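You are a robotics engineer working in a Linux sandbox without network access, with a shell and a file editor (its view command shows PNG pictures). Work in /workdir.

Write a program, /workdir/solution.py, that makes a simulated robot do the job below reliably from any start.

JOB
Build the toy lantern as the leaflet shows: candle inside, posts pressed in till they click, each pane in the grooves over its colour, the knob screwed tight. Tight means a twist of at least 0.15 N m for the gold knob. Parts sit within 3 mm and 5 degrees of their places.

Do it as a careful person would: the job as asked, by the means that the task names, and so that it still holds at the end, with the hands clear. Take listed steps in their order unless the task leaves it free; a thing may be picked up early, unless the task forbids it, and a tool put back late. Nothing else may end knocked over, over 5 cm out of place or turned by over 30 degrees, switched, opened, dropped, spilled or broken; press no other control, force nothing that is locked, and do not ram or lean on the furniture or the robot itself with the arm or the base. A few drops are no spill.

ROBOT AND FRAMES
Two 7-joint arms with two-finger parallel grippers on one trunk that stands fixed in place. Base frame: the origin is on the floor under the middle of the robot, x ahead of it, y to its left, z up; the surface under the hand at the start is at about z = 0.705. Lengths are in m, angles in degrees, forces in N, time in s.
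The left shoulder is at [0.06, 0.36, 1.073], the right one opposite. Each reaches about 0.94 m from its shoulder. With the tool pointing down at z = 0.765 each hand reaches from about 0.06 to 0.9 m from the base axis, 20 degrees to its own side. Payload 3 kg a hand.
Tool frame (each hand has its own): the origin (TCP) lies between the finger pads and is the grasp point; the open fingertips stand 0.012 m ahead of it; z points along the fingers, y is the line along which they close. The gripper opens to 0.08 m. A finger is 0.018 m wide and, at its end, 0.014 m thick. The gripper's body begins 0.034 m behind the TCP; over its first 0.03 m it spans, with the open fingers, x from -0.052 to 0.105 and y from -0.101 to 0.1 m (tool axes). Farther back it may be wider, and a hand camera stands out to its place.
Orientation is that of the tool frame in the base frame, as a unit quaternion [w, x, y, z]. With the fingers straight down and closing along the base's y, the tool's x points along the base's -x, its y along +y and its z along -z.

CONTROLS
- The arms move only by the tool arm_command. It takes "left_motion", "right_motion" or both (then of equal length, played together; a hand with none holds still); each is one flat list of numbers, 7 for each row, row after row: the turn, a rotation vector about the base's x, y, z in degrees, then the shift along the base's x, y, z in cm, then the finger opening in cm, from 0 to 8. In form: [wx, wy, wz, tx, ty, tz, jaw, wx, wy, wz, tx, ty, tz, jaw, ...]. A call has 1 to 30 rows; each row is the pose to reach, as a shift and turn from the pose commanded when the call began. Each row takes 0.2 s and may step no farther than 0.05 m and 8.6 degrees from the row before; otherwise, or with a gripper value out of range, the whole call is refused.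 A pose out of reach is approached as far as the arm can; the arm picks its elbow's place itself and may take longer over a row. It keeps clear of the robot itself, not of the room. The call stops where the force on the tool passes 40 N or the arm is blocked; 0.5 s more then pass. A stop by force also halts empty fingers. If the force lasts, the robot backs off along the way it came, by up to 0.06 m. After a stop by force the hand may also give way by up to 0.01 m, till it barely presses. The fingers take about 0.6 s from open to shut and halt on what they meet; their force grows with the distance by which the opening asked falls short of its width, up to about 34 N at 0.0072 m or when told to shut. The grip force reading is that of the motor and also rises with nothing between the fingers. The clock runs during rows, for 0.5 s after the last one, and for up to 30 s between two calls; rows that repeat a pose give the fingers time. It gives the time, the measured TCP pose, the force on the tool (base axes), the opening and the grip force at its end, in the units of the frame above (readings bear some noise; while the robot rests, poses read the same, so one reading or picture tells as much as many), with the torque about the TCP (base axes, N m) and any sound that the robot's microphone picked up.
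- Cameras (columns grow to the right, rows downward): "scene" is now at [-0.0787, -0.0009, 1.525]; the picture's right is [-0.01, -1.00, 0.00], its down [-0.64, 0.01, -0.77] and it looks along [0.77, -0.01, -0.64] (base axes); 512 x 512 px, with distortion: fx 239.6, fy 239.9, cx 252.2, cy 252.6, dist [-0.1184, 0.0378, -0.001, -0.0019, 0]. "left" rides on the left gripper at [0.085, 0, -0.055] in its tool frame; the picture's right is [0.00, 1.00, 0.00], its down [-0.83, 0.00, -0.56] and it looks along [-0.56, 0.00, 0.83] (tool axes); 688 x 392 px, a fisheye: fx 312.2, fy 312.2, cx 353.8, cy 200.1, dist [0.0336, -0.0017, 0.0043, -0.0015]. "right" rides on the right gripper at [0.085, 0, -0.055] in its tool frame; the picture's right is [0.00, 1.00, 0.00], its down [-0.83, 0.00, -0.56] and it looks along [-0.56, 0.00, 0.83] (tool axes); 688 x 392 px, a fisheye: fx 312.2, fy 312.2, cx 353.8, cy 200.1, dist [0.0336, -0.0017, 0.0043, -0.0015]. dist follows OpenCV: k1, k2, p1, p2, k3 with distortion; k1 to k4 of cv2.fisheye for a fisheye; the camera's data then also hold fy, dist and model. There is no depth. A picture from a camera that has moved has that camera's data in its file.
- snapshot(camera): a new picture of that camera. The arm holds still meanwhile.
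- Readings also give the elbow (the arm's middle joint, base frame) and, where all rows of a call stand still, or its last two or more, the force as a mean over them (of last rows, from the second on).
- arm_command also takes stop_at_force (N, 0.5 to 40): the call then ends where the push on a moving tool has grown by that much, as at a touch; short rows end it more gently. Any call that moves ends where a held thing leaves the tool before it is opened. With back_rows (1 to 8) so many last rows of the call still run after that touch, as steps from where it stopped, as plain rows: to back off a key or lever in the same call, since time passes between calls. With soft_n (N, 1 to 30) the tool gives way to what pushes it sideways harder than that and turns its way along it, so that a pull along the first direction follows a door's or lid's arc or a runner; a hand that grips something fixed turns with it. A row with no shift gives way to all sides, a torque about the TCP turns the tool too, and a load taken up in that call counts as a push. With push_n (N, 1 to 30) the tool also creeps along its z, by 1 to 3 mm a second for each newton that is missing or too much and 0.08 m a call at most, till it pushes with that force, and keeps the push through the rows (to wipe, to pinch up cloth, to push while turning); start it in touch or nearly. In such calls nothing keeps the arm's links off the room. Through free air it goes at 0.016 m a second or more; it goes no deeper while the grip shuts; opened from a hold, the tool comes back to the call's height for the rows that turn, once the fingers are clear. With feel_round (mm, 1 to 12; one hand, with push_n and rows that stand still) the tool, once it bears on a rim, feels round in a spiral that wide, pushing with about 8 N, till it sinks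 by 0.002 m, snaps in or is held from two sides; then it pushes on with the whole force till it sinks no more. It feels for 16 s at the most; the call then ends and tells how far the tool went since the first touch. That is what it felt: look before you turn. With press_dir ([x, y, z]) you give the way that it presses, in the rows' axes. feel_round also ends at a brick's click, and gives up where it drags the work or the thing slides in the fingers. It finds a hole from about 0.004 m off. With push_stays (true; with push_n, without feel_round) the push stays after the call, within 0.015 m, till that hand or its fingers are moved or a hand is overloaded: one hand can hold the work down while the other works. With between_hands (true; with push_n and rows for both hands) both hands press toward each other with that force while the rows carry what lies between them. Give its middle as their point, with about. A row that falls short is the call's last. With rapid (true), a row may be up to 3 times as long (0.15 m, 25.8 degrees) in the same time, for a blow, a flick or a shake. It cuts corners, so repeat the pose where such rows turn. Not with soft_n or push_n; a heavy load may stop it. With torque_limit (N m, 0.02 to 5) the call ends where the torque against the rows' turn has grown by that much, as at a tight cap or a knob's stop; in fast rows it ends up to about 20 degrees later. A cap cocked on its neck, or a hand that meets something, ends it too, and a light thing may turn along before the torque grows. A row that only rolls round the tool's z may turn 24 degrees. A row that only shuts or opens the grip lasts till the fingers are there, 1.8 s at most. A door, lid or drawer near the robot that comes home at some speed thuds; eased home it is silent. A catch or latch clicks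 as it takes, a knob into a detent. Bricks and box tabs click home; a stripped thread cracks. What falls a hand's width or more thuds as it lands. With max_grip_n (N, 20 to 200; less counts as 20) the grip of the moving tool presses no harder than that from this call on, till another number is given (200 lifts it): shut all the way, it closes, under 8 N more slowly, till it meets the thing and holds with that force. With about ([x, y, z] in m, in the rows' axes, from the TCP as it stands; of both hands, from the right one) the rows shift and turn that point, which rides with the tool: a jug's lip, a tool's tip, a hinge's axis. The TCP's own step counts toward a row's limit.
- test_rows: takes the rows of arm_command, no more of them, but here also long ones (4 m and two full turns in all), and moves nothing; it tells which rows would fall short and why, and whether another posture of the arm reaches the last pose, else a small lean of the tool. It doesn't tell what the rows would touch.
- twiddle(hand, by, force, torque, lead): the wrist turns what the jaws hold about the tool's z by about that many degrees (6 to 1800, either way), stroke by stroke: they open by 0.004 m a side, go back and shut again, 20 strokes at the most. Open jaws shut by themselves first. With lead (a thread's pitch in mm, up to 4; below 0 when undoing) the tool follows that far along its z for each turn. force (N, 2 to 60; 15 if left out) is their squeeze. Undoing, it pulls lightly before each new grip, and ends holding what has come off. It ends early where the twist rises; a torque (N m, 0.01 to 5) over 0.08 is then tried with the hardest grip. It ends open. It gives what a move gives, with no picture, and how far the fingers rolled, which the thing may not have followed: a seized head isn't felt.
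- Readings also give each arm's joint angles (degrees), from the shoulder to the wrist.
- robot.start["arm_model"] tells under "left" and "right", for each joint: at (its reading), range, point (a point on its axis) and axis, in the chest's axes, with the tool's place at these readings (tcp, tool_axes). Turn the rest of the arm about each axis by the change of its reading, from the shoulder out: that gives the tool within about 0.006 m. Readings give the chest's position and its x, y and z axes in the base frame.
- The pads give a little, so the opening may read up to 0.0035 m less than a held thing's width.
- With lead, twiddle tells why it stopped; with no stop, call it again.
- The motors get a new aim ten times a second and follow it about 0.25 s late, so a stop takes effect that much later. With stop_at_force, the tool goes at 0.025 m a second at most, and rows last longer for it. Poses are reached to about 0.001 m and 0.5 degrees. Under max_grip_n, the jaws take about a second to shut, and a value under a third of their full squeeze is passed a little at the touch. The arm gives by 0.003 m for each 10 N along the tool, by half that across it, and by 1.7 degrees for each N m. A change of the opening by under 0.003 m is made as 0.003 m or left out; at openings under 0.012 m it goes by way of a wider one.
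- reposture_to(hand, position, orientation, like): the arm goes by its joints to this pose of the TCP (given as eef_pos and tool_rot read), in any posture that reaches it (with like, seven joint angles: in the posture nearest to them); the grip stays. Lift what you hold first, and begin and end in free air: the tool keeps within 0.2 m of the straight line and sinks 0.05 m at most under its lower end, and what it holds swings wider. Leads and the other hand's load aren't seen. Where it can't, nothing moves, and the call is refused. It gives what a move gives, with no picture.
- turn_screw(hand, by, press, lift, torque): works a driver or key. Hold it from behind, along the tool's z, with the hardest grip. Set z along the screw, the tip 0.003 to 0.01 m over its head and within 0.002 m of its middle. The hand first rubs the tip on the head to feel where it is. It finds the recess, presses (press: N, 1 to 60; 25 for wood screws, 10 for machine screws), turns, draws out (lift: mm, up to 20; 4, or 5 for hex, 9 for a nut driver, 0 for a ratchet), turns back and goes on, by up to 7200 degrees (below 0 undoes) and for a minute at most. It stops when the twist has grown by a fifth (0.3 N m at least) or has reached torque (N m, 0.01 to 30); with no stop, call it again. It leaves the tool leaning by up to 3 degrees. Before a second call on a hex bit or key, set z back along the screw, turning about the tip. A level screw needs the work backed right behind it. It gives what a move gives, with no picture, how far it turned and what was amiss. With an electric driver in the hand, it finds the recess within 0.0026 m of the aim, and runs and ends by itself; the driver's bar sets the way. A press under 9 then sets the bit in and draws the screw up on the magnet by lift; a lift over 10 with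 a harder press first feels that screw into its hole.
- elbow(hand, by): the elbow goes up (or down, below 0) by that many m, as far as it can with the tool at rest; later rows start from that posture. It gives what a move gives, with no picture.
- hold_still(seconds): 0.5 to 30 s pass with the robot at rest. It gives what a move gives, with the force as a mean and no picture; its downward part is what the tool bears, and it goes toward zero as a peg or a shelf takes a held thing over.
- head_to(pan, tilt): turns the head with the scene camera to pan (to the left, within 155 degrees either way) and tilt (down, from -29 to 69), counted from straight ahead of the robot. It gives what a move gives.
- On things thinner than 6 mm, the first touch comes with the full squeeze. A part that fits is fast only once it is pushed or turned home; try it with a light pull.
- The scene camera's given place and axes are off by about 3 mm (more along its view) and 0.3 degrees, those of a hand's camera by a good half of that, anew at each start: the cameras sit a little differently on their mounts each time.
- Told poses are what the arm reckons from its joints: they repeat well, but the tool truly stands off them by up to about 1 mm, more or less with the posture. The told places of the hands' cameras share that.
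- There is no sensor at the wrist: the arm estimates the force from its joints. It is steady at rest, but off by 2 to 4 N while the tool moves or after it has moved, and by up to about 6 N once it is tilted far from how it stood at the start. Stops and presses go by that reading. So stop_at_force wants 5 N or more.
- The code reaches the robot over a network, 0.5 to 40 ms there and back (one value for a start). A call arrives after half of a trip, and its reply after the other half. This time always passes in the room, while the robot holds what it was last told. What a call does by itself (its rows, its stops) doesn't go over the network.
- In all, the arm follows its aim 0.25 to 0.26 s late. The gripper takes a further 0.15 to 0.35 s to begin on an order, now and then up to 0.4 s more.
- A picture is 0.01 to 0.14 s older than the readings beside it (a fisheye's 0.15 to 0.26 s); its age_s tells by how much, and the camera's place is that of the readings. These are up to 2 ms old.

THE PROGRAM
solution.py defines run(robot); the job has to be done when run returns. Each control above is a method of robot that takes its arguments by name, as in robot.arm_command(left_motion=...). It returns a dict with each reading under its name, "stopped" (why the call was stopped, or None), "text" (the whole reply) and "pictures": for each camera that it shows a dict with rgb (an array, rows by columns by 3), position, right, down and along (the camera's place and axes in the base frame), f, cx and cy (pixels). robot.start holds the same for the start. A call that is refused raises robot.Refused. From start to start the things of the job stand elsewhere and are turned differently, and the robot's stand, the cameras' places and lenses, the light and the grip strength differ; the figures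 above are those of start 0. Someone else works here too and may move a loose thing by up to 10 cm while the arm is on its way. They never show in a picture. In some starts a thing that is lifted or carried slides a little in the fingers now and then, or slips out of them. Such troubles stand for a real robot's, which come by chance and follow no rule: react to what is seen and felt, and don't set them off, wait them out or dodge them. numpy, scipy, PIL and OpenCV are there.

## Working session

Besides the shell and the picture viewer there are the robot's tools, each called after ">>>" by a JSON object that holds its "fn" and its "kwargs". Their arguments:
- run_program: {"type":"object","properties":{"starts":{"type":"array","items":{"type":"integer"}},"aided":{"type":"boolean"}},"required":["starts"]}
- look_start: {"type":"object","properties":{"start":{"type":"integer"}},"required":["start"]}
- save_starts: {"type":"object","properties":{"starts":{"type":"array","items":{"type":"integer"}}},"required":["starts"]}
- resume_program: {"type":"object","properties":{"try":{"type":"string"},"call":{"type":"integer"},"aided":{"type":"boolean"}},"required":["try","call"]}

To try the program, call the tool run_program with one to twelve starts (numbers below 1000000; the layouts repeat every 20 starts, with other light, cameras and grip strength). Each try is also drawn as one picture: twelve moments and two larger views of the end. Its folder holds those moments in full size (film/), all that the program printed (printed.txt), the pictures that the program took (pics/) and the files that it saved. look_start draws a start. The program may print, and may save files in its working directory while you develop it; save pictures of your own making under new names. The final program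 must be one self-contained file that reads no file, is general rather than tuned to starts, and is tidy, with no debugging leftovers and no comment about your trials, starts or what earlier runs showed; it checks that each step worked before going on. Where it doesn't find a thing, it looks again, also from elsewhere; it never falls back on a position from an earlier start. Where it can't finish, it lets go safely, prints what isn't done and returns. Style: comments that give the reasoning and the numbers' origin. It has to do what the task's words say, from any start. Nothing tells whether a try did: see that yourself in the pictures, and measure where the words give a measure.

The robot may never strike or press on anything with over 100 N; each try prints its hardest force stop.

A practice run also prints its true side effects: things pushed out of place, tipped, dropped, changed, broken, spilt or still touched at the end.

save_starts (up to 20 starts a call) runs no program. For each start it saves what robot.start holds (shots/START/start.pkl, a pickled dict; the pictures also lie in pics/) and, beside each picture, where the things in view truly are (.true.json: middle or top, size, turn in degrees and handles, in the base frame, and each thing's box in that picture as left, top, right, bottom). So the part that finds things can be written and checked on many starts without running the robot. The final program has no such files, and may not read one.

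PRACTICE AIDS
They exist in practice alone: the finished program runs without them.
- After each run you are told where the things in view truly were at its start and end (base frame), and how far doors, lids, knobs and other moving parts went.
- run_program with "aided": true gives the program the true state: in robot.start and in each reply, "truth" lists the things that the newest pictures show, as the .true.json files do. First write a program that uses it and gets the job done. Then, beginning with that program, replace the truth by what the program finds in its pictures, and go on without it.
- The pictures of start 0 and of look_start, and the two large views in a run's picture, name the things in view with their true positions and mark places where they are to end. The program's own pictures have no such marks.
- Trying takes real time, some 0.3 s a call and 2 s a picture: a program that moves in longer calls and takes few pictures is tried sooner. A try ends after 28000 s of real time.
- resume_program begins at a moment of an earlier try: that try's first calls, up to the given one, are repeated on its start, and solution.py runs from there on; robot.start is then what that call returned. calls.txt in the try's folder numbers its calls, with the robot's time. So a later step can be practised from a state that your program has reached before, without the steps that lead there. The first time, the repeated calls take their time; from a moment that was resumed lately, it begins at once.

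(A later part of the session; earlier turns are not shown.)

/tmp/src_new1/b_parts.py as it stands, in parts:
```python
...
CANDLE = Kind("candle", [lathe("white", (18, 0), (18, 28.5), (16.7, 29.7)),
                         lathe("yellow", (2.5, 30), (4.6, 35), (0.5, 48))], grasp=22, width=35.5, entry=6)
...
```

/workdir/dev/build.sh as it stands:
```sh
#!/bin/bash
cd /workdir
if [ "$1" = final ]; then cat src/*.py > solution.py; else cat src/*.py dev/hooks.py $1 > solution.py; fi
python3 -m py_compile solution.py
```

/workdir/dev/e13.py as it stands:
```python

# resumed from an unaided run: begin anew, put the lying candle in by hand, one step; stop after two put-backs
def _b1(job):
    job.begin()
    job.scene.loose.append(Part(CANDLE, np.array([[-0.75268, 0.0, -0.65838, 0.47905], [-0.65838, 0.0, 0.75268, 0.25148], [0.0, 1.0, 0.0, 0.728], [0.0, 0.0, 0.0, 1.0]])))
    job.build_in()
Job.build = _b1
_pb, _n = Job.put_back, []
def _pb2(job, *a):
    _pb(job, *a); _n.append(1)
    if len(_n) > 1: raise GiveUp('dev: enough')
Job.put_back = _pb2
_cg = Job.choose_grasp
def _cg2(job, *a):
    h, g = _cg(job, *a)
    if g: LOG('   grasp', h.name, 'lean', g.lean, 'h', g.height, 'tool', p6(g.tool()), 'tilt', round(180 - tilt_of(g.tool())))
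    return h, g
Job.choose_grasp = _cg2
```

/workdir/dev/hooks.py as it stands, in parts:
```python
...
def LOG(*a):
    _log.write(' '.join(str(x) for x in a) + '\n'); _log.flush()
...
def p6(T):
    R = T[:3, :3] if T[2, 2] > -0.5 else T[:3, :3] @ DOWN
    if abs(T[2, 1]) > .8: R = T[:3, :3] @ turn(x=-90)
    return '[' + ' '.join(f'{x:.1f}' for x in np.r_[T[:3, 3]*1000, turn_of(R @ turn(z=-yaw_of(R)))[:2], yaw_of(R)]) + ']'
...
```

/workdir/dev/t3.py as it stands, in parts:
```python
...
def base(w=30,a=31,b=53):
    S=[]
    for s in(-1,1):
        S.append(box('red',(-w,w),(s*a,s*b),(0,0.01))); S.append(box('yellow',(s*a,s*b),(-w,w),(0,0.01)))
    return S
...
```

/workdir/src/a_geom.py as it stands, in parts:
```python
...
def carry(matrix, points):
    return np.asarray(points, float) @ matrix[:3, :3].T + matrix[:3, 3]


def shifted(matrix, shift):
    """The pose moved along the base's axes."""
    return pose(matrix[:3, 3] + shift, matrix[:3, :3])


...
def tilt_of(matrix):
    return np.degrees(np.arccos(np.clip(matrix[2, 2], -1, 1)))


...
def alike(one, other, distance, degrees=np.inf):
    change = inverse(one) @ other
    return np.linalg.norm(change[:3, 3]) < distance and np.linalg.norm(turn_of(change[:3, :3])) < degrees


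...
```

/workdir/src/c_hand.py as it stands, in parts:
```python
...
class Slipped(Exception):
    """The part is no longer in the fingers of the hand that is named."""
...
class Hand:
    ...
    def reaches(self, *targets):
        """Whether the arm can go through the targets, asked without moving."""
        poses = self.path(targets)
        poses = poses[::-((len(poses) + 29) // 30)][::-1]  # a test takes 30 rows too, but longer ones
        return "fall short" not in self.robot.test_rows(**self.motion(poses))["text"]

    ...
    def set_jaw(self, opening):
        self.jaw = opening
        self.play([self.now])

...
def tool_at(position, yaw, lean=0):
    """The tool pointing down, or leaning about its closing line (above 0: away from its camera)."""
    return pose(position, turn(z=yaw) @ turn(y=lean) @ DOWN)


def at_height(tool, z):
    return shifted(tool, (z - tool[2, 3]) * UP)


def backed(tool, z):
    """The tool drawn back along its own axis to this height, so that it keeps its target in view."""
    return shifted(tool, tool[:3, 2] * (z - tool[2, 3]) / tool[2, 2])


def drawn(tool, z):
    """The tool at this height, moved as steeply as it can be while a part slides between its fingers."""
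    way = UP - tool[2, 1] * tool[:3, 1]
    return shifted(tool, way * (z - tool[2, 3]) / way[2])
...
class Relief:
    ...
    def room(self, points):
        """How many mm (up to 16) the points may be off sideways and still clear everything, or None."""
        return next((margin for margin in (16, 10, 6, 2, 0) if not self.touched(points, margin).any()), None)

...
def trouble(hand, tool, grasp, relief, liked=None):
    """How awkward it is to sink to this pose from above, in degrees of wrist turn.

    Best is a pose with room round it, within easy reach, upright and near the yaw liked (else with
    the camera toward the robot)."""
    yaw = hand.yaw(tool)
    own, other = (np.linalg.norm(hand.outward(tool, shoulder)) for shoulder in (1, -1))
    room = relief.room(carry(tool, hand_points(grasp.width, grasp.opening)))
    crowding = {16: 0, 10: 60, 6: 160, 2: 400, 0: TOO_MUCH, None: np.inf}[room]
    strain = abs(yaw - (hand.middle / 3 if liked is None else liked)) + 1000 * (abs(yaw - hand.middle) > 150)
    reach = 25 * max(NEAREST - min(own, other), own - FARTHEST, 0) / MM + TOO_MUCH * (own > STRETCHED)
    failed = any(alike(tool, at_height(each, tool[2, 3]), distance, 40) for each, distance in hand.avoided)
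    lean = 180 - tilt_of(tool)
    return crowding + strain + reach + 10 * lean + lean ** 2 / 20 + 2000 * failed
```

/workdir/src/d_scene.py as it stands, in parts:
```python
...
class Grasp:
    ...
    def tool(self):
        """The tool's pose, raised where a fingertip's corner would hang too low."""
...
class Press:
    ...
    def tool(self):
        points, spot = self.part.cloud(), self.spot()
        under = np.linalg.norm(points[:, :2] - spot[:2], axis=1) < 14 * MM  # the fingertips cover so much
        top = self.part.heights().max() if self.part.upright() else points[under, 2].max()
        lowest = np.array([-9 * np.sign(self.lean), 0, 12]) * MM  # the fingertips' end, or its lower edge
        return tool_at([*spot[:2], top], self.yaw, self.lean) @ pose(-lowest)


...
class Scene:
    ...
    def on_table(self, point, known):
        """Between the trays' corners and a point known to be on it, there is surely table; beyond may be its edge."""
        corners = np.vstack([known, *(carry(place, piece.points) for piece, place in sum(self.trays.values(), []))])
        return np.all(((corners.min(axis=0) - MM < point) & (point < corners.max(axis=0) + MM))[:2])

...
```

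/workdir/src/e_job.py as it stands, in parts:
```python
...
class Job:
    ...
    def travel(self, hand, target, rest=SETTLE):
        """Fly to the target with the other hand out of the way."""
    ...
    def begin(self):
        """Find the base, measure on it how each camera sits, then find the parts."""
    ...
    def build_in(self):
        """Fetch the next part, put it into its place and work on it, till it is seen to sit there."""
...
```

```bash
cd /workdir && sed -n '/> build_in/,$p' runs/065_start607/log.txt | cut -c1-520 | head -48
```

```text
> build_in candle 
> fetch candle 
   grasp left lean 60 h 0.027 tool [462.9 273.2 735.9 -31.4 -11.0 -40.3] tilt 33
> sight left candle
    c104 t470 l [431.9 373.5 896.7 -31.3 -11.3 -40.5] F -0.3 -0.3 0.8 Tz 0.09 w 45.6    G 0.2 E 140 J -8 -8 -3 159 57 40 -104
    c106 t471 l [469.7 278.7 896.8 -31.1 -10.7 -40.4] F 1.1 0.6 -1.6 Tz -0.06 w 45.6    G 0.0 E 139 J 1 -4 5 154 66 34 -97
    c107 t474 l [470.8 279.4 827.6 -31.4 -10.9 -40.3] F 0.3 0.3 0.4 Tz 0.33 w 45.6    G 0.0 E 137 J 1 10 6 150 80 29 -113
    c108 t478 l [470.4 279.8 772.6 -31.4 -10.9 -40.3] F 1.3 0.4 1.1 Tz 0.11 w 45.6    G 0.0 E 134 J -2 21 10 145 90 27 -125
< sight True 
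> grip left candle
    c109 t478 l [469.1 279.0 768.4 -31.4 -10.9 -40.3] F 1.5 0.0 1.6 Tz 0.17 w 45.6    G 0.1 E 134 J -2 21 10 145 91 27 -126
    c110 t480 l [462.9 273.4 735.2 -31.4 -11.0 -40.3] F 0.9 -0.2 -0.1 Tz 0.14 w 45.6    G 0.0 E 132 J -2 28 10 142 98 26 -134
    c111 t482 l [462.9 273.5 735.0 -31.4 -11.0 -40.2] F 1.1 -0.3 0.2 Tz 0.13 w 34.3    G 24.9 E 132 J -2 28 10 142 98 26 -134
< grip True 
> lift left 
    c112 t484 l [462.7 273.6 758.9 -31.4 -10.9 -40.3] F -0.3 0.1 -0.8 Tz -0.06 w 34.3   T[0, 0, 9] tilt 91 G 24.7 E 133 J -2 23 10 145 94 26 -129
> aim left 
    c114 t485 r [460.9 -492.7 1020.0 -0.1 15.1 -0.0] F -1.2 -1.4 1.8 Tz -0.32 w 79.9    G 0.1 E 140 J -53 -12 35 135 2 69 -20
   NOREACH left [293.5 -174.1 897.4 23.6 -55.0 -156.8] left hand would fall short: row 26, 27, 28, 29 (row 26: the arm would meet the other arm; short by 0.02 m and 6.0 degrees; no clear posture reaches the last pose from here; it does with the tool turned by [-1.0, -12.0, -9.0] degrees about the base axes)
    c117 t489 l [460.3 420.0 1020.4 0.3 14.8 0.4] F 0.2 -0.7 -0.3 Tz -0.07 w 34.3   T[0, 0, 10] tilt 46 G 24.6 E 140 J -28 -13 20 138 2 69 -10
   NOREACH left [293.5 -174.1 897.4 23.6 -55.0 -156.8] left hand would fall short: row 22, 23, 24, 25, 26, 27 (row 22: the arm would meet the other arm; short by 0.009 m and 2.0 degrees; no clear posture reaches the last pose from here; it does with the tool turned by [-1.0, -12.0, -9.0] degrees about the base axes)
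   NOREACH left [293.5 -174.1 897.4 23.6 -55.0 -156.8] left hand would fall short: row 22, 23, 24, 25, 26, 27 (row 22: the arm would meet the other arm; short by 0.009 m and 2.0 degrees; no clear posture reaches the last pose from here; it does with the tool turned by [-1.0, -12.0, -9.0] degrees about the base axes)
    c121 t490 l [460.2 419.8 1020.3 -0.1 14.8 -0.3] F 0.7 0.2 0.2 Tz -0.07 w 34.3   T[0, -1, 10] tilt 46 G 25.1 E 140 J -28 -13 20 138 2 69 -11
   NOREACH left [293.5 -174.1 897.4 23.6 -55.0 -156.8] left hand would fall short: row 22, 23, 24, 25, 26, 27 (row 22: the arm would meet the other arm; short by 0.009 m and 2.0 degrees; no clear posture reaches the last pose from here; it does with the tool turned by [-1.0, -12.0, -9.0] degrees about the base axes)
   NOREACH left [293.5 -174.1 897.4 23.6 -55.0 -156.8] left hand would fall short: row 22, 23, 24, 25, 26, 27 (row 22: the arm would meet the other arm; short by 0.009 m and 2.0 degrees; no clear posture reaches the last pose from here; it does with the tool turned by [-1.0, -12.0, -9.0] degrees about the base axes)
    c125 t491 l [460.3 419.8 1020.3 -0.1 14.8 -0.3] F 0.6 0.3 0.4 Tz -0.07 w 34.3   T[0, -1, 10] tilt 46 G 24.9 E 140 J -28 -13 20 138 2 69 -11
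   NOREACH left [293.5 -174.1 897.4 23.6 -55.0 -156.8] left hand would fall short: row 22, 23, 24, 25, 26, 27 (row 22: the arm would meet the other arm; short by 0.011 m and 3.0 degrees; no clear posture reaches the last pose from here; it does with the tool turned by [-1.0, -12.0, -9.0] degrees about the base axes)
   NOREACH left [293.5 -174.1 897.4 23.6 -55.0 -156.8] left hand would fall short: row 22, 23, 24, 25, 26, 27 (row 22: the arm would meet the other arm; short by 0.011 m and 3.0 degrees; no clear posture reaches the last pose from here; it does with the tool turned by [-1.0, -12.0, -9.0] degrees about the base axes)
    c129 t492 l [459.3 420.1 1019.1 -0.1 15.3 0.2] F 1.2 0.0 -0.4 Tz 0.04 w 34.3   T[0, 0, 9] tilt 46 G 25.2 E 140 J -28 -13 20 138 2 70 -10
   NOREACH left [293.5 -174.1 897.4 23.6 -55.0 -156.8] left hand would fall short: row 22, 23, 24, 25, 26, 27 (row 22: the arm would meet the other arm; short by 0.009 m and 2.0 degrees; no clear posture reaches the last pose from here; it does with the tool turned by [-1.0, -12.0, -9.0] degrees about the base axes)
   NOREACH left [293.5 -174.1 897.4 23.6 -55.0 -156.8] left hand would fall short: row 22, 23, 24, 25, 26, 27 (row 22: the arm would meet the other arm; short by 0.009 m and 2.0 degrees; no clear posture reaches the last pose from here; it does with the tool turned by [-1.0, -12.0, -9.0] degrees about the base axes)
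    c133 t492 l [460.3 419.8 1020.1 -0.3 14.8 0.2] F 0.5 0.0 -0.2 Tz -0.17 w 34.3   T[0, -1, 9] tilt 46 G 24.9 E 140 J -28 -13 20 138 2 69 -10
   NOREACH left [293.5 -174.1 897.4 23.6 -55.0 -156.8] left hand would fall short: row 22, 23, 24, 25, 26, 27 (row 22: the arm would meet the other arm; short by 0.009 m and 2.0 degrees; no clear posture reaches the last pose from here; it does with the tool turned by [-1.0, -12.0, -9.0] degrees about the base axes)
> put_back left
    c136 t497 l [462.4 273.6 786.2 -31.0 -11.1 -40.7] F 0.4 -0.7 0.5 Tz 0.24 w 34.3   T[0, 0, 9] tilt 91 G 24.5 E 135 J 2 17 7 148 91 27 -124
    c137 t500 l [462.9 272.7 736.8 -31.6 -11.1 -40.3] F 0.2 0.6 0.6 Tz -0.01 w 34.0 row 11 (left hand): TOUCH  T[-1, 0, 10] tilt 90 G 24.8 E 132 J -1 27 9 143 98 26 -134
> let_go left
    c138 t501 l [463.0 272.7 736.7 -31.6 -11.1 -40.3] F 0.1 0.6 0.9 Tz -0.01 w 38.9    G 0.0 E 132 J -1 27 9 143 98 26 -134
    c139 t502 l [463.0 272.7 736.7 -31.6 -11.1 -40.3] F 0.2 0.5 1.0 Tz -0.01 w 45.9    G 0.1 E 132 J -1 27 9 143 98 26 -134
    c140 t504 l [462.4 273.5 785.0 -31.6 -11.0 -40.4] F -0.4 0.2 -0.1 Tz -0.05 w 45.9    G 0.0 E 135 J -1 18 9 148 90 27 -124
> fetch candle 
   grasp right lean 60 h 0.027 tool [459.7 270.4 735.9 -15.0 -29.6 -57.3] tilt 33
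> sight right candle
    c142 t509 l [460.4 634.3 1020.6 -0.0 14.7 0.4] F 2.3 -1.6 0.2 Tz -0.18 w 45.9    G 0.1 E 139 J -32 0 0 125 -8 68 -28
   NOREACH right [364.4 314.2 896.0 -15.0 -29.6 -57.3] right hand would fall short: row 19, 20, 21 (row 19: the arm would meet the other arm; short by 0.004 m and 0.0 degrees; no clear posture reaches the last pose from here; it does with the tool turned by [13.0, -1.0, 8.0] degrees about the base axes)
    c145 t511 r [459.4 -421.3 1020.1 -0.1 15.1 -0.0] F -0.4 -1.0 2.0 Tz -0.02 w 45.9    G 0.0 E 140 J -47 -16 38 138 7 70 -15
   NOREACH right [364.4 314.2 896.0 -15.0 -29.6 -57.3] right hand would fall short: row 18, 19 (row 18: the arm would meet the other arm; short by 0.04 m and 4.0 degrees; no clear posture reaches the last pose from here; it does with the tool turned by [13.0, -1.0, 8.0] degrees about the base axes)
   grasp left lean 60 h 0.027 tool [462.9 273.2 735.9 -31.4 -11.0 -40.3] tilt 33
```

```bash
cd /workdir
for s in 604 605 606 609 611; do echo "== $s: $(cat runs/063_start$s/printed.txt | tr '\n' '|')"; python3 - <<EOF
L=[l.split() for l in open('runs/063_start$s/calls.txt')]
s=''.join({'test_rows':'t','arm_command':'.','snapshot':'S'}.get(l[3],'?') for l in L)
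print(len(s), s[-330:])
EOF
done
```

```text
== 604: The lantern is built and its knob is tight.|
479 ..S....t.St.S.......St.t.St..S....t.St.S......t.St.St..S....t.St.S.......t.St.St..S....t.St.S......t.St.St..S....t.St.S.......t.St.St..S....t.St.S.......St.t.St....S....t..St.S.......St.t.St....S....t.St.S.......St.t.St....S....t.St.S...........................................................................................St.t.
== 605: The lantern is built and its knob is tight.|
487 .t.St.S.......St.t.St..S....t.St.S.......t.St.St..S....t.St.S.......t.St.St..S....t..St.S......t.St.St..S....t..St.S.......t.St.St..S....t.St.S........St.St....S....t.St.S.......St.St....S....t.St.S.......St.t.St....S....t.St.S........S........................................................................................St..t.
== 606: Looking for the round roof again.|The lantern is built and its knob is tight.|
599 St.S......t.St.St..S....t.St.S.......St.t.St....S....t..St.S.......St.t.St....St.St.St.St.St.St.St.St.St.St....S....t.St.S.......St.t.St....S....t.St.S..........................................................................................................St..S...............................................................St.t.
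== 609: The lantern is built and its knob is tight.|
677 ..S....t.St.S......St.t.St....S....t.St.S...............................................................................................St.t.S......................................................................St.S....................................................St..t.S..................................................St.t.
== 611: The lantern is built and its knob is tight.|
574 t.St..St..S....t.St.S.......t.St.St..S....t.St.S.......t.St.St..S....t.St.S......St.t.St....S....t.St.S.......St.t.St....S....t.St.S......St.t.St....S....t.St.S...........................................................................................................St..t.S..................................................St.t..
```

```bash
cd /workdir && cat dev/knobtruth.py; echo ------; cat dev/t31.py; echo; python3 dev/t31.py 057 2>&1 | tail -14 | cut -c1-220
```

```text
import sys,json,re
run=sys.argv[1]; n=int(sys.argv[2])
T={}
for l in open(f'/workdir/runs/{run}/truth.txt'):
    c,t=json.loads(l); T[c]={o[0]:o for o in t}
for l in open(f'/workdir/runs/{run}/log.txt').readlines()[-n:]:
    m=re.match(r'\s+c(\d+) t\d+ \w \[(.*?)\] F (.*?) Tz (\S+) w (\S+)(.*?)(T\[|$)',l)
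    if m:
        t=T.get(int(m[1]),{})
        g=lambda k: t[k][2] if k in t else None
        k,r=g('gold knob'),g('square lantern roof')
        print(m[1],m[2].split()[2],m[2].split()[5],'Fz',m[3].split()[2],'Tz',m[4],'w',m[5],'knob',k,'roof',r,'rel',(k-r)%360 if None not in (k,r) else '',m[6].strip())
------
import glob,re,json,os,numpy as np,sys
w=lambda a:(a+180)%360-180
for d in sorted(glob.glob('/workdir/runs/0[2-9]*')):
    if not any(a in d for a in sys.argv[1:]): continue
    s=open(d+'/log.txt').read()
    if '< screw' not in s: continue
    a=s.split('< screw',1)[0]
    a=a[a.rindex('> enter'):]
    rows=re.findall(r'c(\d+) t\d+ \w \[(.*?)\] F (.*?) Tz (\S+) w (\S+)',a)
    T={}
    for l in open(d+'/truth.txt'):
        c,t=json.loads(l); T[c]={o[0]:o for o in t}
    turned=0; rel=0; last=None; out=[]; lvl=np.median([float(r[3]) for r in rows[:40]])
    for c,p,F,tz,wd in rows:
        p=[float(x) for x in p.split()]; t=T.get(int(c),{})
        r=(t['gold knob'][2]-t['square lantern roof'][2]) if 'gold knob' in t and 'square lantern roof' in t else None
        if last and float(wd)<30 and last[1]<30:
            dy=(last[0]-p[5]+10)%360-10; turned+=dy
            if r is not None and last[2] is not None: rel+=(last[2]-r+10)%360-10
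            if turned>2130: out.append((turned,rel,float(tz)-lvl,p[2]))
        last=(p[5],float(wd),r)
    z0=out[0][3]; final=out[-3][1]
    print(d[-12:],'final rel %d'%final,' '.join('%d/%d/%.0f/%.1f'%(a-2160,b-final,100*c,z-z0) for a,b,c,z in out[:-2][:19:1] if 1)[:330])

057_start560 final rel 2170 -25/-36/8/0.0 -10/-21/-4/0.0 4/-8/26/-0.3 6/-7/19/-0.5 8/-6/25/-0.5 9/-5/24/-0.8 11/-4/36/-0.9 13/-2/54/-1.0 15/-1/38/-1.1 18/-1/43/-1.6 19/-1/41/-1.8 22/0/25/-2.1 24/0/14/-2.1 25/0/17/-2.4 28
057_start561 final rel 2171 -25/-39/0/0.0 -10/-24/-2/-0.1 4/-12/2/-0.5 19/0/28/-0.5 21/0/34/-0.5 23/0/22/-0.6 25/0/22/-0.7 27/-1/12/-0.7 29/-1/22/-0.7 31/-1/14/-0.6 33/-1/22/-0.6 35/0/20/-0.6
057_start562 final rel 2167 -25/-35/-17/0.0 -10/-20/-17/-0.3 4/-8/3/-1.1 18/-1/15/-1.8 21/-1/24/-1.8 23/-1/33/-1.9 25/-1/25/-1.9 27/-1/13/-1.9 29/-1/8/-1.8 31/-1/15/-1.8 33/-1/6/-1.8 35/0/29/-1.8
057_start563 final rel 2167 -28/-38/11/0.0 -26/-36/8/0.0 -11/-21/6/-0.1 3/-9/12/-0.1 5/-8/16/-0.1 7/-7/28/-0.2 9/-6/20/-0.2 11/-5/22/-0.2 13/-4/24/-0.4 15/-4/23/-0.4 16/-3/19/-0.4 19/-2/27/-0.4 21/-1/24/-0.4 22/-1/25/-0.
057_start564 final rel 2169 -26/-38/5/0.0 -11/-23/11/-0.2 3/-9/38/-0.2 5/-8/25/-0.3 7/-8/25/-0.3 9/-8/15/-0.4 11/-8/22/-0.4 13/-8/18/-0.4 15/-7/27/-0.4 17/-7/39/-0.4 19/-6/30/-0.4 21/-4/37/-0.4 23/-4/32/-0.4 25/-3/39/-0.
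057_start565 final rel 2170 -25/-38/-18/0.0 -10/-23/-0/-0.2 3/-10/4/-0.4 18/-2/32/-0.6 20/-2/18/-0.6 22/-2/11/-0.5 24/-1/4/-0.5 26/-1/2/-0.5 28/-1/10/-0.5 30/-1/1/-0.6 32/-1/-8/-0.6 34/-1/-3/-0.5 36/-1/4/-0.5 38/-1/6/-0.
057_start566 final rel 2171 -26/-43/-0/0.0 -11/-27/-2/-0.1 3/-13/20/-0.2 4/-13/12/-0.3 7/-11/14/-0.3 9/-11/15/-0.3 11/-10/16/-0.3 12/-9/16/-0.4 14/-8/12/-0.3 16/-7/22/-0.3 18/-6/28/-0.3 20/-5/42/-0.4 22/-4/46/-0.4 24/-3/
057_start567 final rel 2172 -26/-41/-4/0.0 -11/-26/-10/-0.1 3/-13/8/-0.5 4/-12/12/-0.6 7/-12/-0/-1.3 21/-2/36/-1.5 23/-1/28/-1.5 25/-1/30/-1.6 27/0/38/-1.6 29/-1/38/-1.6 31/0/34/-1.6 33/0/32/-1.6 36/0/26/-1.6
057_start568 final rel 2168 -26/-52/7/0.0 -11/-38/2/-0.3 3/-23/7/-0.6 18/-10/9/-0.9 32/-1/30/-0.9 34/0/31/-1.0 36/0/20/-1.0 38/0/23/-0.8 40/1/20/-0.9 43/1/19/-0.9 44/1/20/-1.0 46/0/18/-1.0 48/0/23/-1.2 51/0/24/-1.1
057_start569 final rel 2170 -25/-35/-10/0.0 -10/-20/1/-0.1 3/-7/36/-0.3 5/-6/38/-0.3 7/-6/26/-0.3 9/-6/30/-0.3 11/-6/14/-0.3 13/-6/14/-0.3 16/-6/6/-0.3 18/-6/4/-0.3 20/-6/5/-0.3 22/-6/20/-0.4 23/-5/5/-0.3 25/-5/18/-0.4 2
```

```bash
cd /workdir && rm -rf old/src_062 && cp -r src old/src_062 && python3 - <<'EOF'
p='src/c_hand.py'; s=open(p).read()
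old='''def backed(tool, z):
    """The tool drawn back along its own axis to this height, so that it keeps its target in view."""
    return shifted(tool, tool[:3, 2] * (z - tool[2, 3]) / tool[2, 2])
'''
new='''def backed(tool, z):
    """The tool drawn back along its own axis to this height, so that it keeps its target in view.

    The way is at most 30 degrees off the vertical: a flatter one would take the wrist far aside."""
    x, y, rise = -tool[:3, 2]
    rise = max(rise, np.hypot(x, y) / np.tan(np.radians(30)))
    return shifted(tool, np.array([x, y, rise]) * (z - tool[2, 3]) / rise)
'''
assert old in s; s=s.replace(old,new)
old='''    failed = any(alike(tool, at_height(each, tool[2, 3]), distance, 40) for each, distance in hand.avoided)
'''
new='''    failed = any(alike(raised(tool, each[2, 3]), each, distance, 40)
                 for each, distance in hand.avoided for raised in (at_height, backed))
'''
assert old in s; s=s.replace(old,new)
open(p,'w').write(s)
EOF
grep -n "def alike" -A6 src/a_geom.py; grep -n "backed" src/*.py; dev/build.sh dev/e13.py
```

```text
76:def alike(one, other, distance, degrees=np.inf):
77-    change = inverse(one) @ other
78-    return np.linalg.norm(change[:3, 3]) < distance and np.linalg.norm(turn_of(change[:3, :3])) < degrees
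79-
80-
81-def wrap(angle, period=360.0):
82-    return (angle + period / 2) % period - period / 2
src/c_hand.py:198:def backed(tool, z):
src/c_hand.py:326:                 for each, distance in hand.avoided for raised in (at_height, backed))
src/e_job.py:282:        self.travel(hand, hand.eased(backed(tool, self.cruise(hand, tool) + 15 * MM)))
src/e_job.py:415:            high = backed(seated(), self.cruise(hand, seated()))
```

>>> {"fn": "resume_program", "kwargs": {"try": "063_start607", "call": 154, "aided": true}}

```text
start 607: the program ran to its end; ended at 511 s after 130 calls; force stops 0; side effects: none; picture: runs/066_start607/film.png
truly, at the start (base frame, m): lantern base middle [0.524, -0.076, 0.72], turned -127.0 degrees; toy candle middle [0.438, 0.221, 0.734], turned 108.0 degrees; red picture pane middle [0.582, -0.31, 0.759], turned -90.0 degrees; yellow picture pane middle [0.522, -0.31, 0.759], turned -90.0 degrees; yellow picture pane middle [0.402, -0.31, 0.759], turned -90.0 degrees; red picture pane middle [0.462, -0.31, 0.759], turned -90.0 degrees; square lantern roof middle [0.434, -0.452, 0.758], turned -90.0 degrees; green lantern bead middle [0.389, 0.152, 0.718], turned 95.0 degrees; round lantern roof middle [0.355, -0.2, 0.719], turned -165.0 degrees; lantern post middle [0.555, 0.28, 0.774], turned -90.0 degrees; lantern post middle [0.555, 0.22, 0.774], turned -90.0 degrees; lantern post middle [0.555, 0.16, 0.774], turned -90.0 degrees; lantern post middle [0.555, 0.1, 0.774], turned -90.0 degrees; gold knob middle [0.371, -0.012, 0.716], turned -50.0 degrees; tray of lantern posts middle [0.495, 0.19, 0.715], turned -90.0 degrees; lantern leaflet middle [0.787, 0.079, 0.838], turned -79.0 degrees
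truly, at the end (base frame, m): lantern base middle [0.524, -0.076, 0.72], turned -127.0 degrees; toy candle middle [0.524, -0.076, 0.753], turned -127.0 degrees; red picture pane middle [0.582, -0.31, 0.759], turned -90.0 degrees; yellow picture pane middle [0.522, -0.31, 0.759], turned -90.0 degrees; yellow picture pane middle [0.402, -0.31, 0.759], turned -90.0 degrees; red picture pane middle [0.462, -0.31, 0.759], turned -90.0 degrees; square lantern roof middle [0.434, -0.452, 0.758], turned -90.0 degrees; green lantern bead middle [0.389, 0.152, 0.718], turned 95.0 degrees; round lantern roof middle [0.355, -0.2, 0.719], turned -165.0 degrees; lantern post middle [0.555, 0.28, 0.774], turned -90.0 degrees; lantern post middle [0.555, 0.22, 0.774], turned -90.0 degrees; lantern post middle [0.555, 0.16, 0.774], turned -90.0 degrees; lantern post middle [0.555, 0.1, 0.774], turned -90.0 degrees; gold knob middle [0.371, -0.012, 0.716], turned -50.0 degrees; tray of lantern panes middle [0.49, -0.39, 0.716], turned -90.0 degrees; blue cylinder block middle [0.708, -0.393, 0.724], turned -73.0 degrees
truly, parts that move: shape sorter lid turns from 0 (shut) to 115 (open) degrees: -0 at the start, -0 to -0 on the way, -0 at the end; left birch drawer slides from 0 (shut) to 304 (open) mm: 0 at the start, 0 to 0 on the way, 0 at the end; top grey drawer slides from 0 (shut) to 296 (open) mm: 0 at the start, 0 to 0 on the way, 0 at the end
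The lantern is built and its knob is tight.
```

```bash
cd /workdir && sed -n '/> aim/,$p' runs/066_start607/log.txt | cut -c1-200 | head -24
cat > dev/e14.py <<'EOF'

# candle step only; the candle is tipped out on its side once, near where it stood
import random
def _b1(job):
    job.begin(); job.build_in()
Job.build = _b1
_aim2, _done = Job.aim, []
def _aim_drop(job, hand, place):
    if not _done:
        _done.append(1)
        rng = random.Random(int(abs(job.scene.base[0, 3]) * 1e7))
        relief, start = job.scene.relief(), hand.now
        for _ in range(400):
            spot = start[:3, 3] + [rng.uniform(-.07, .07), rng.uniform(-.07, .07), 0]
            tool = tool_at([*spot[:2], 0.757], rng.uniform(-180, 180), 58)
            if trouble(hand, tool, hand.holds, relief) < 1100 and job.scene.on_table(spot, start[:3, 3]) and relief.room(carry(tool @ hand.grip, CANDLE.points)) == 16 \
                    and hand.reaches(at_height(hand.now, .93), at_height(tool, .93), tool):
                break
        job.travel(hand, tool)
        LOG('DROP candle', p6(tool))
        hand.holds = None; hand.set_jaw(0.06); hand.rise(0.06)
        raise Slipped(hand)
    return _aim2(job, hand, place)
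Job.aim = _aim_drop
_cg = Job.choose_grasp
def _cg2(job, *a):
    h, g = _cg(job, *a)
    if g: LOG('   grasp', h.name, 'lean', g.lean, 'h', g.height, 'tool', p6(g.tool()), 'tilt', round(180 - tilt_of(g.tool())))
    return h, g
Job.choose_grasp = _cg2
EOF
dev/build.sh dev/e14.py
```

```text
> aim left 
    c114 t488 l [452.2 88.5 897.5 14.4 5.6 -99.4] F 0.9 0.9 -0.5 Tz 0.07 w 34.0   T[0, 0, 10] tilt 48 G 25.1 E 137 J 15 11 22 132 -15 53 -51
    c115 t492 l [441.4 -110.9 897.9 23.7 -54.9 -156.8] F -0.5 3.1 1.2 Tz -0.22 w 34.0   T[-1, -1, 10] tilt 1 G 25.2 E 131 J 46 30 21 113 -79 73 -40
   fit see_grip [31] [441.9 -110.4 896.3 -0.1 0.3 -156.7] d [-0.3 -0.1 -1.3 -0.0 -0.3 0.0] 0.85
   fit see_grip [31] [441.9 -110.3 896.5 -0.4 1.1 -156.7] d [-0.3 -0.1 -1.1 -0.0 -1.2 0.0] 0.83
   fit see_lantern [31] [524.1 -76.2 729.7 0.0 -0.0 53.4] d [-0.0 -0.8 0.7 -0.0 -0.0 0.2] 1.00
    c118 t494 l [516.2 -80.1 795.8 23.9 -55.0 -156.6] F -0.6 2.5 2.0 Tz -0.05 w 34.0   T[-1, -1, 11] tilt 1 G 25.1 E 124 J 43 44 14 106 -89 67 -36
   fit see_grip [32] [516.6 -79.7 795.6 -0.1 0.2 -156.6] d [-0.0 -0.0 -0.0 -0.0 -0.2 0.0] 0.76
   fit see_grip [32] [516.6 -79.7 795.9 -0.4 1.0 -156.6] d [-0.1 -0.0 0.2 -0.0 -1.0 0.0] 0.76
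   fit see_lantern [32] [524.0 -76.1 729.7 0.0 -0.0 53.3] d [-0.0 0.2 0.7 -0.0 -0.0 -0.1] 1.00
> enter left 
    c120 t497 l [515.9 -79.6 766.9 142.8 61.2 23.3] F 0.4 3.0 1.6 Tz 0.02 w 34.0   T[0, -1, 10] tilt 1 G 24.7 E 123 J 44 48 13 104 -91 67 -33
    c121 t498 l [516.2 -80.2 758.5 142.1 62.5 23.9] F 1.0 4.5 2.4 Tz -0.13 w 34.0 row 6 (left hand): TOUCH  T[0, -1, 10] tilt 1 G 25.5 E 122 J 44 49 13 103 -91 67 -33
< enter True 
> press_home left 
< press_home True 
> let_go left
    c122 t500 l [516.2 -80.1 758.5 142.1 62.5 23.9] F 0.8 4.7 2.3 Tz -0.14 w 38.9    G 0.0 E 122 J 44 49 13 103 -91 67 -33
    c123 t500 l [516.2 -80.2 758.5 142.1 62.5 23.9] F 0.9 4.5 2.5 Tz -0.13 w 45.1    G 0.1 E 122 J 44 49 13 103 -91 67 -33
    c124 t503 l [515.8 -79.8 806.4 142.1 62.5 23.9] F 0.4 4.0 1.4 Tz -0.38 w 45.1    G 0.0 E 125 J 44 43 14 107 -89 67 -36
> trace left candle 
> inspect left candle 
   fit see_lantern [33] [523.9 -75.9 729.2 -0.0 0.1 53.3] d [0.2 0.2 0.2 0.1 0.1 0.1] 0.97
   fit inspect [33] [524.0 -75.9 729.6 -0.0 0.1 53.3] d [0.1 -0.1 0.4 0.0 -0.0 -0.0] 0.94
```

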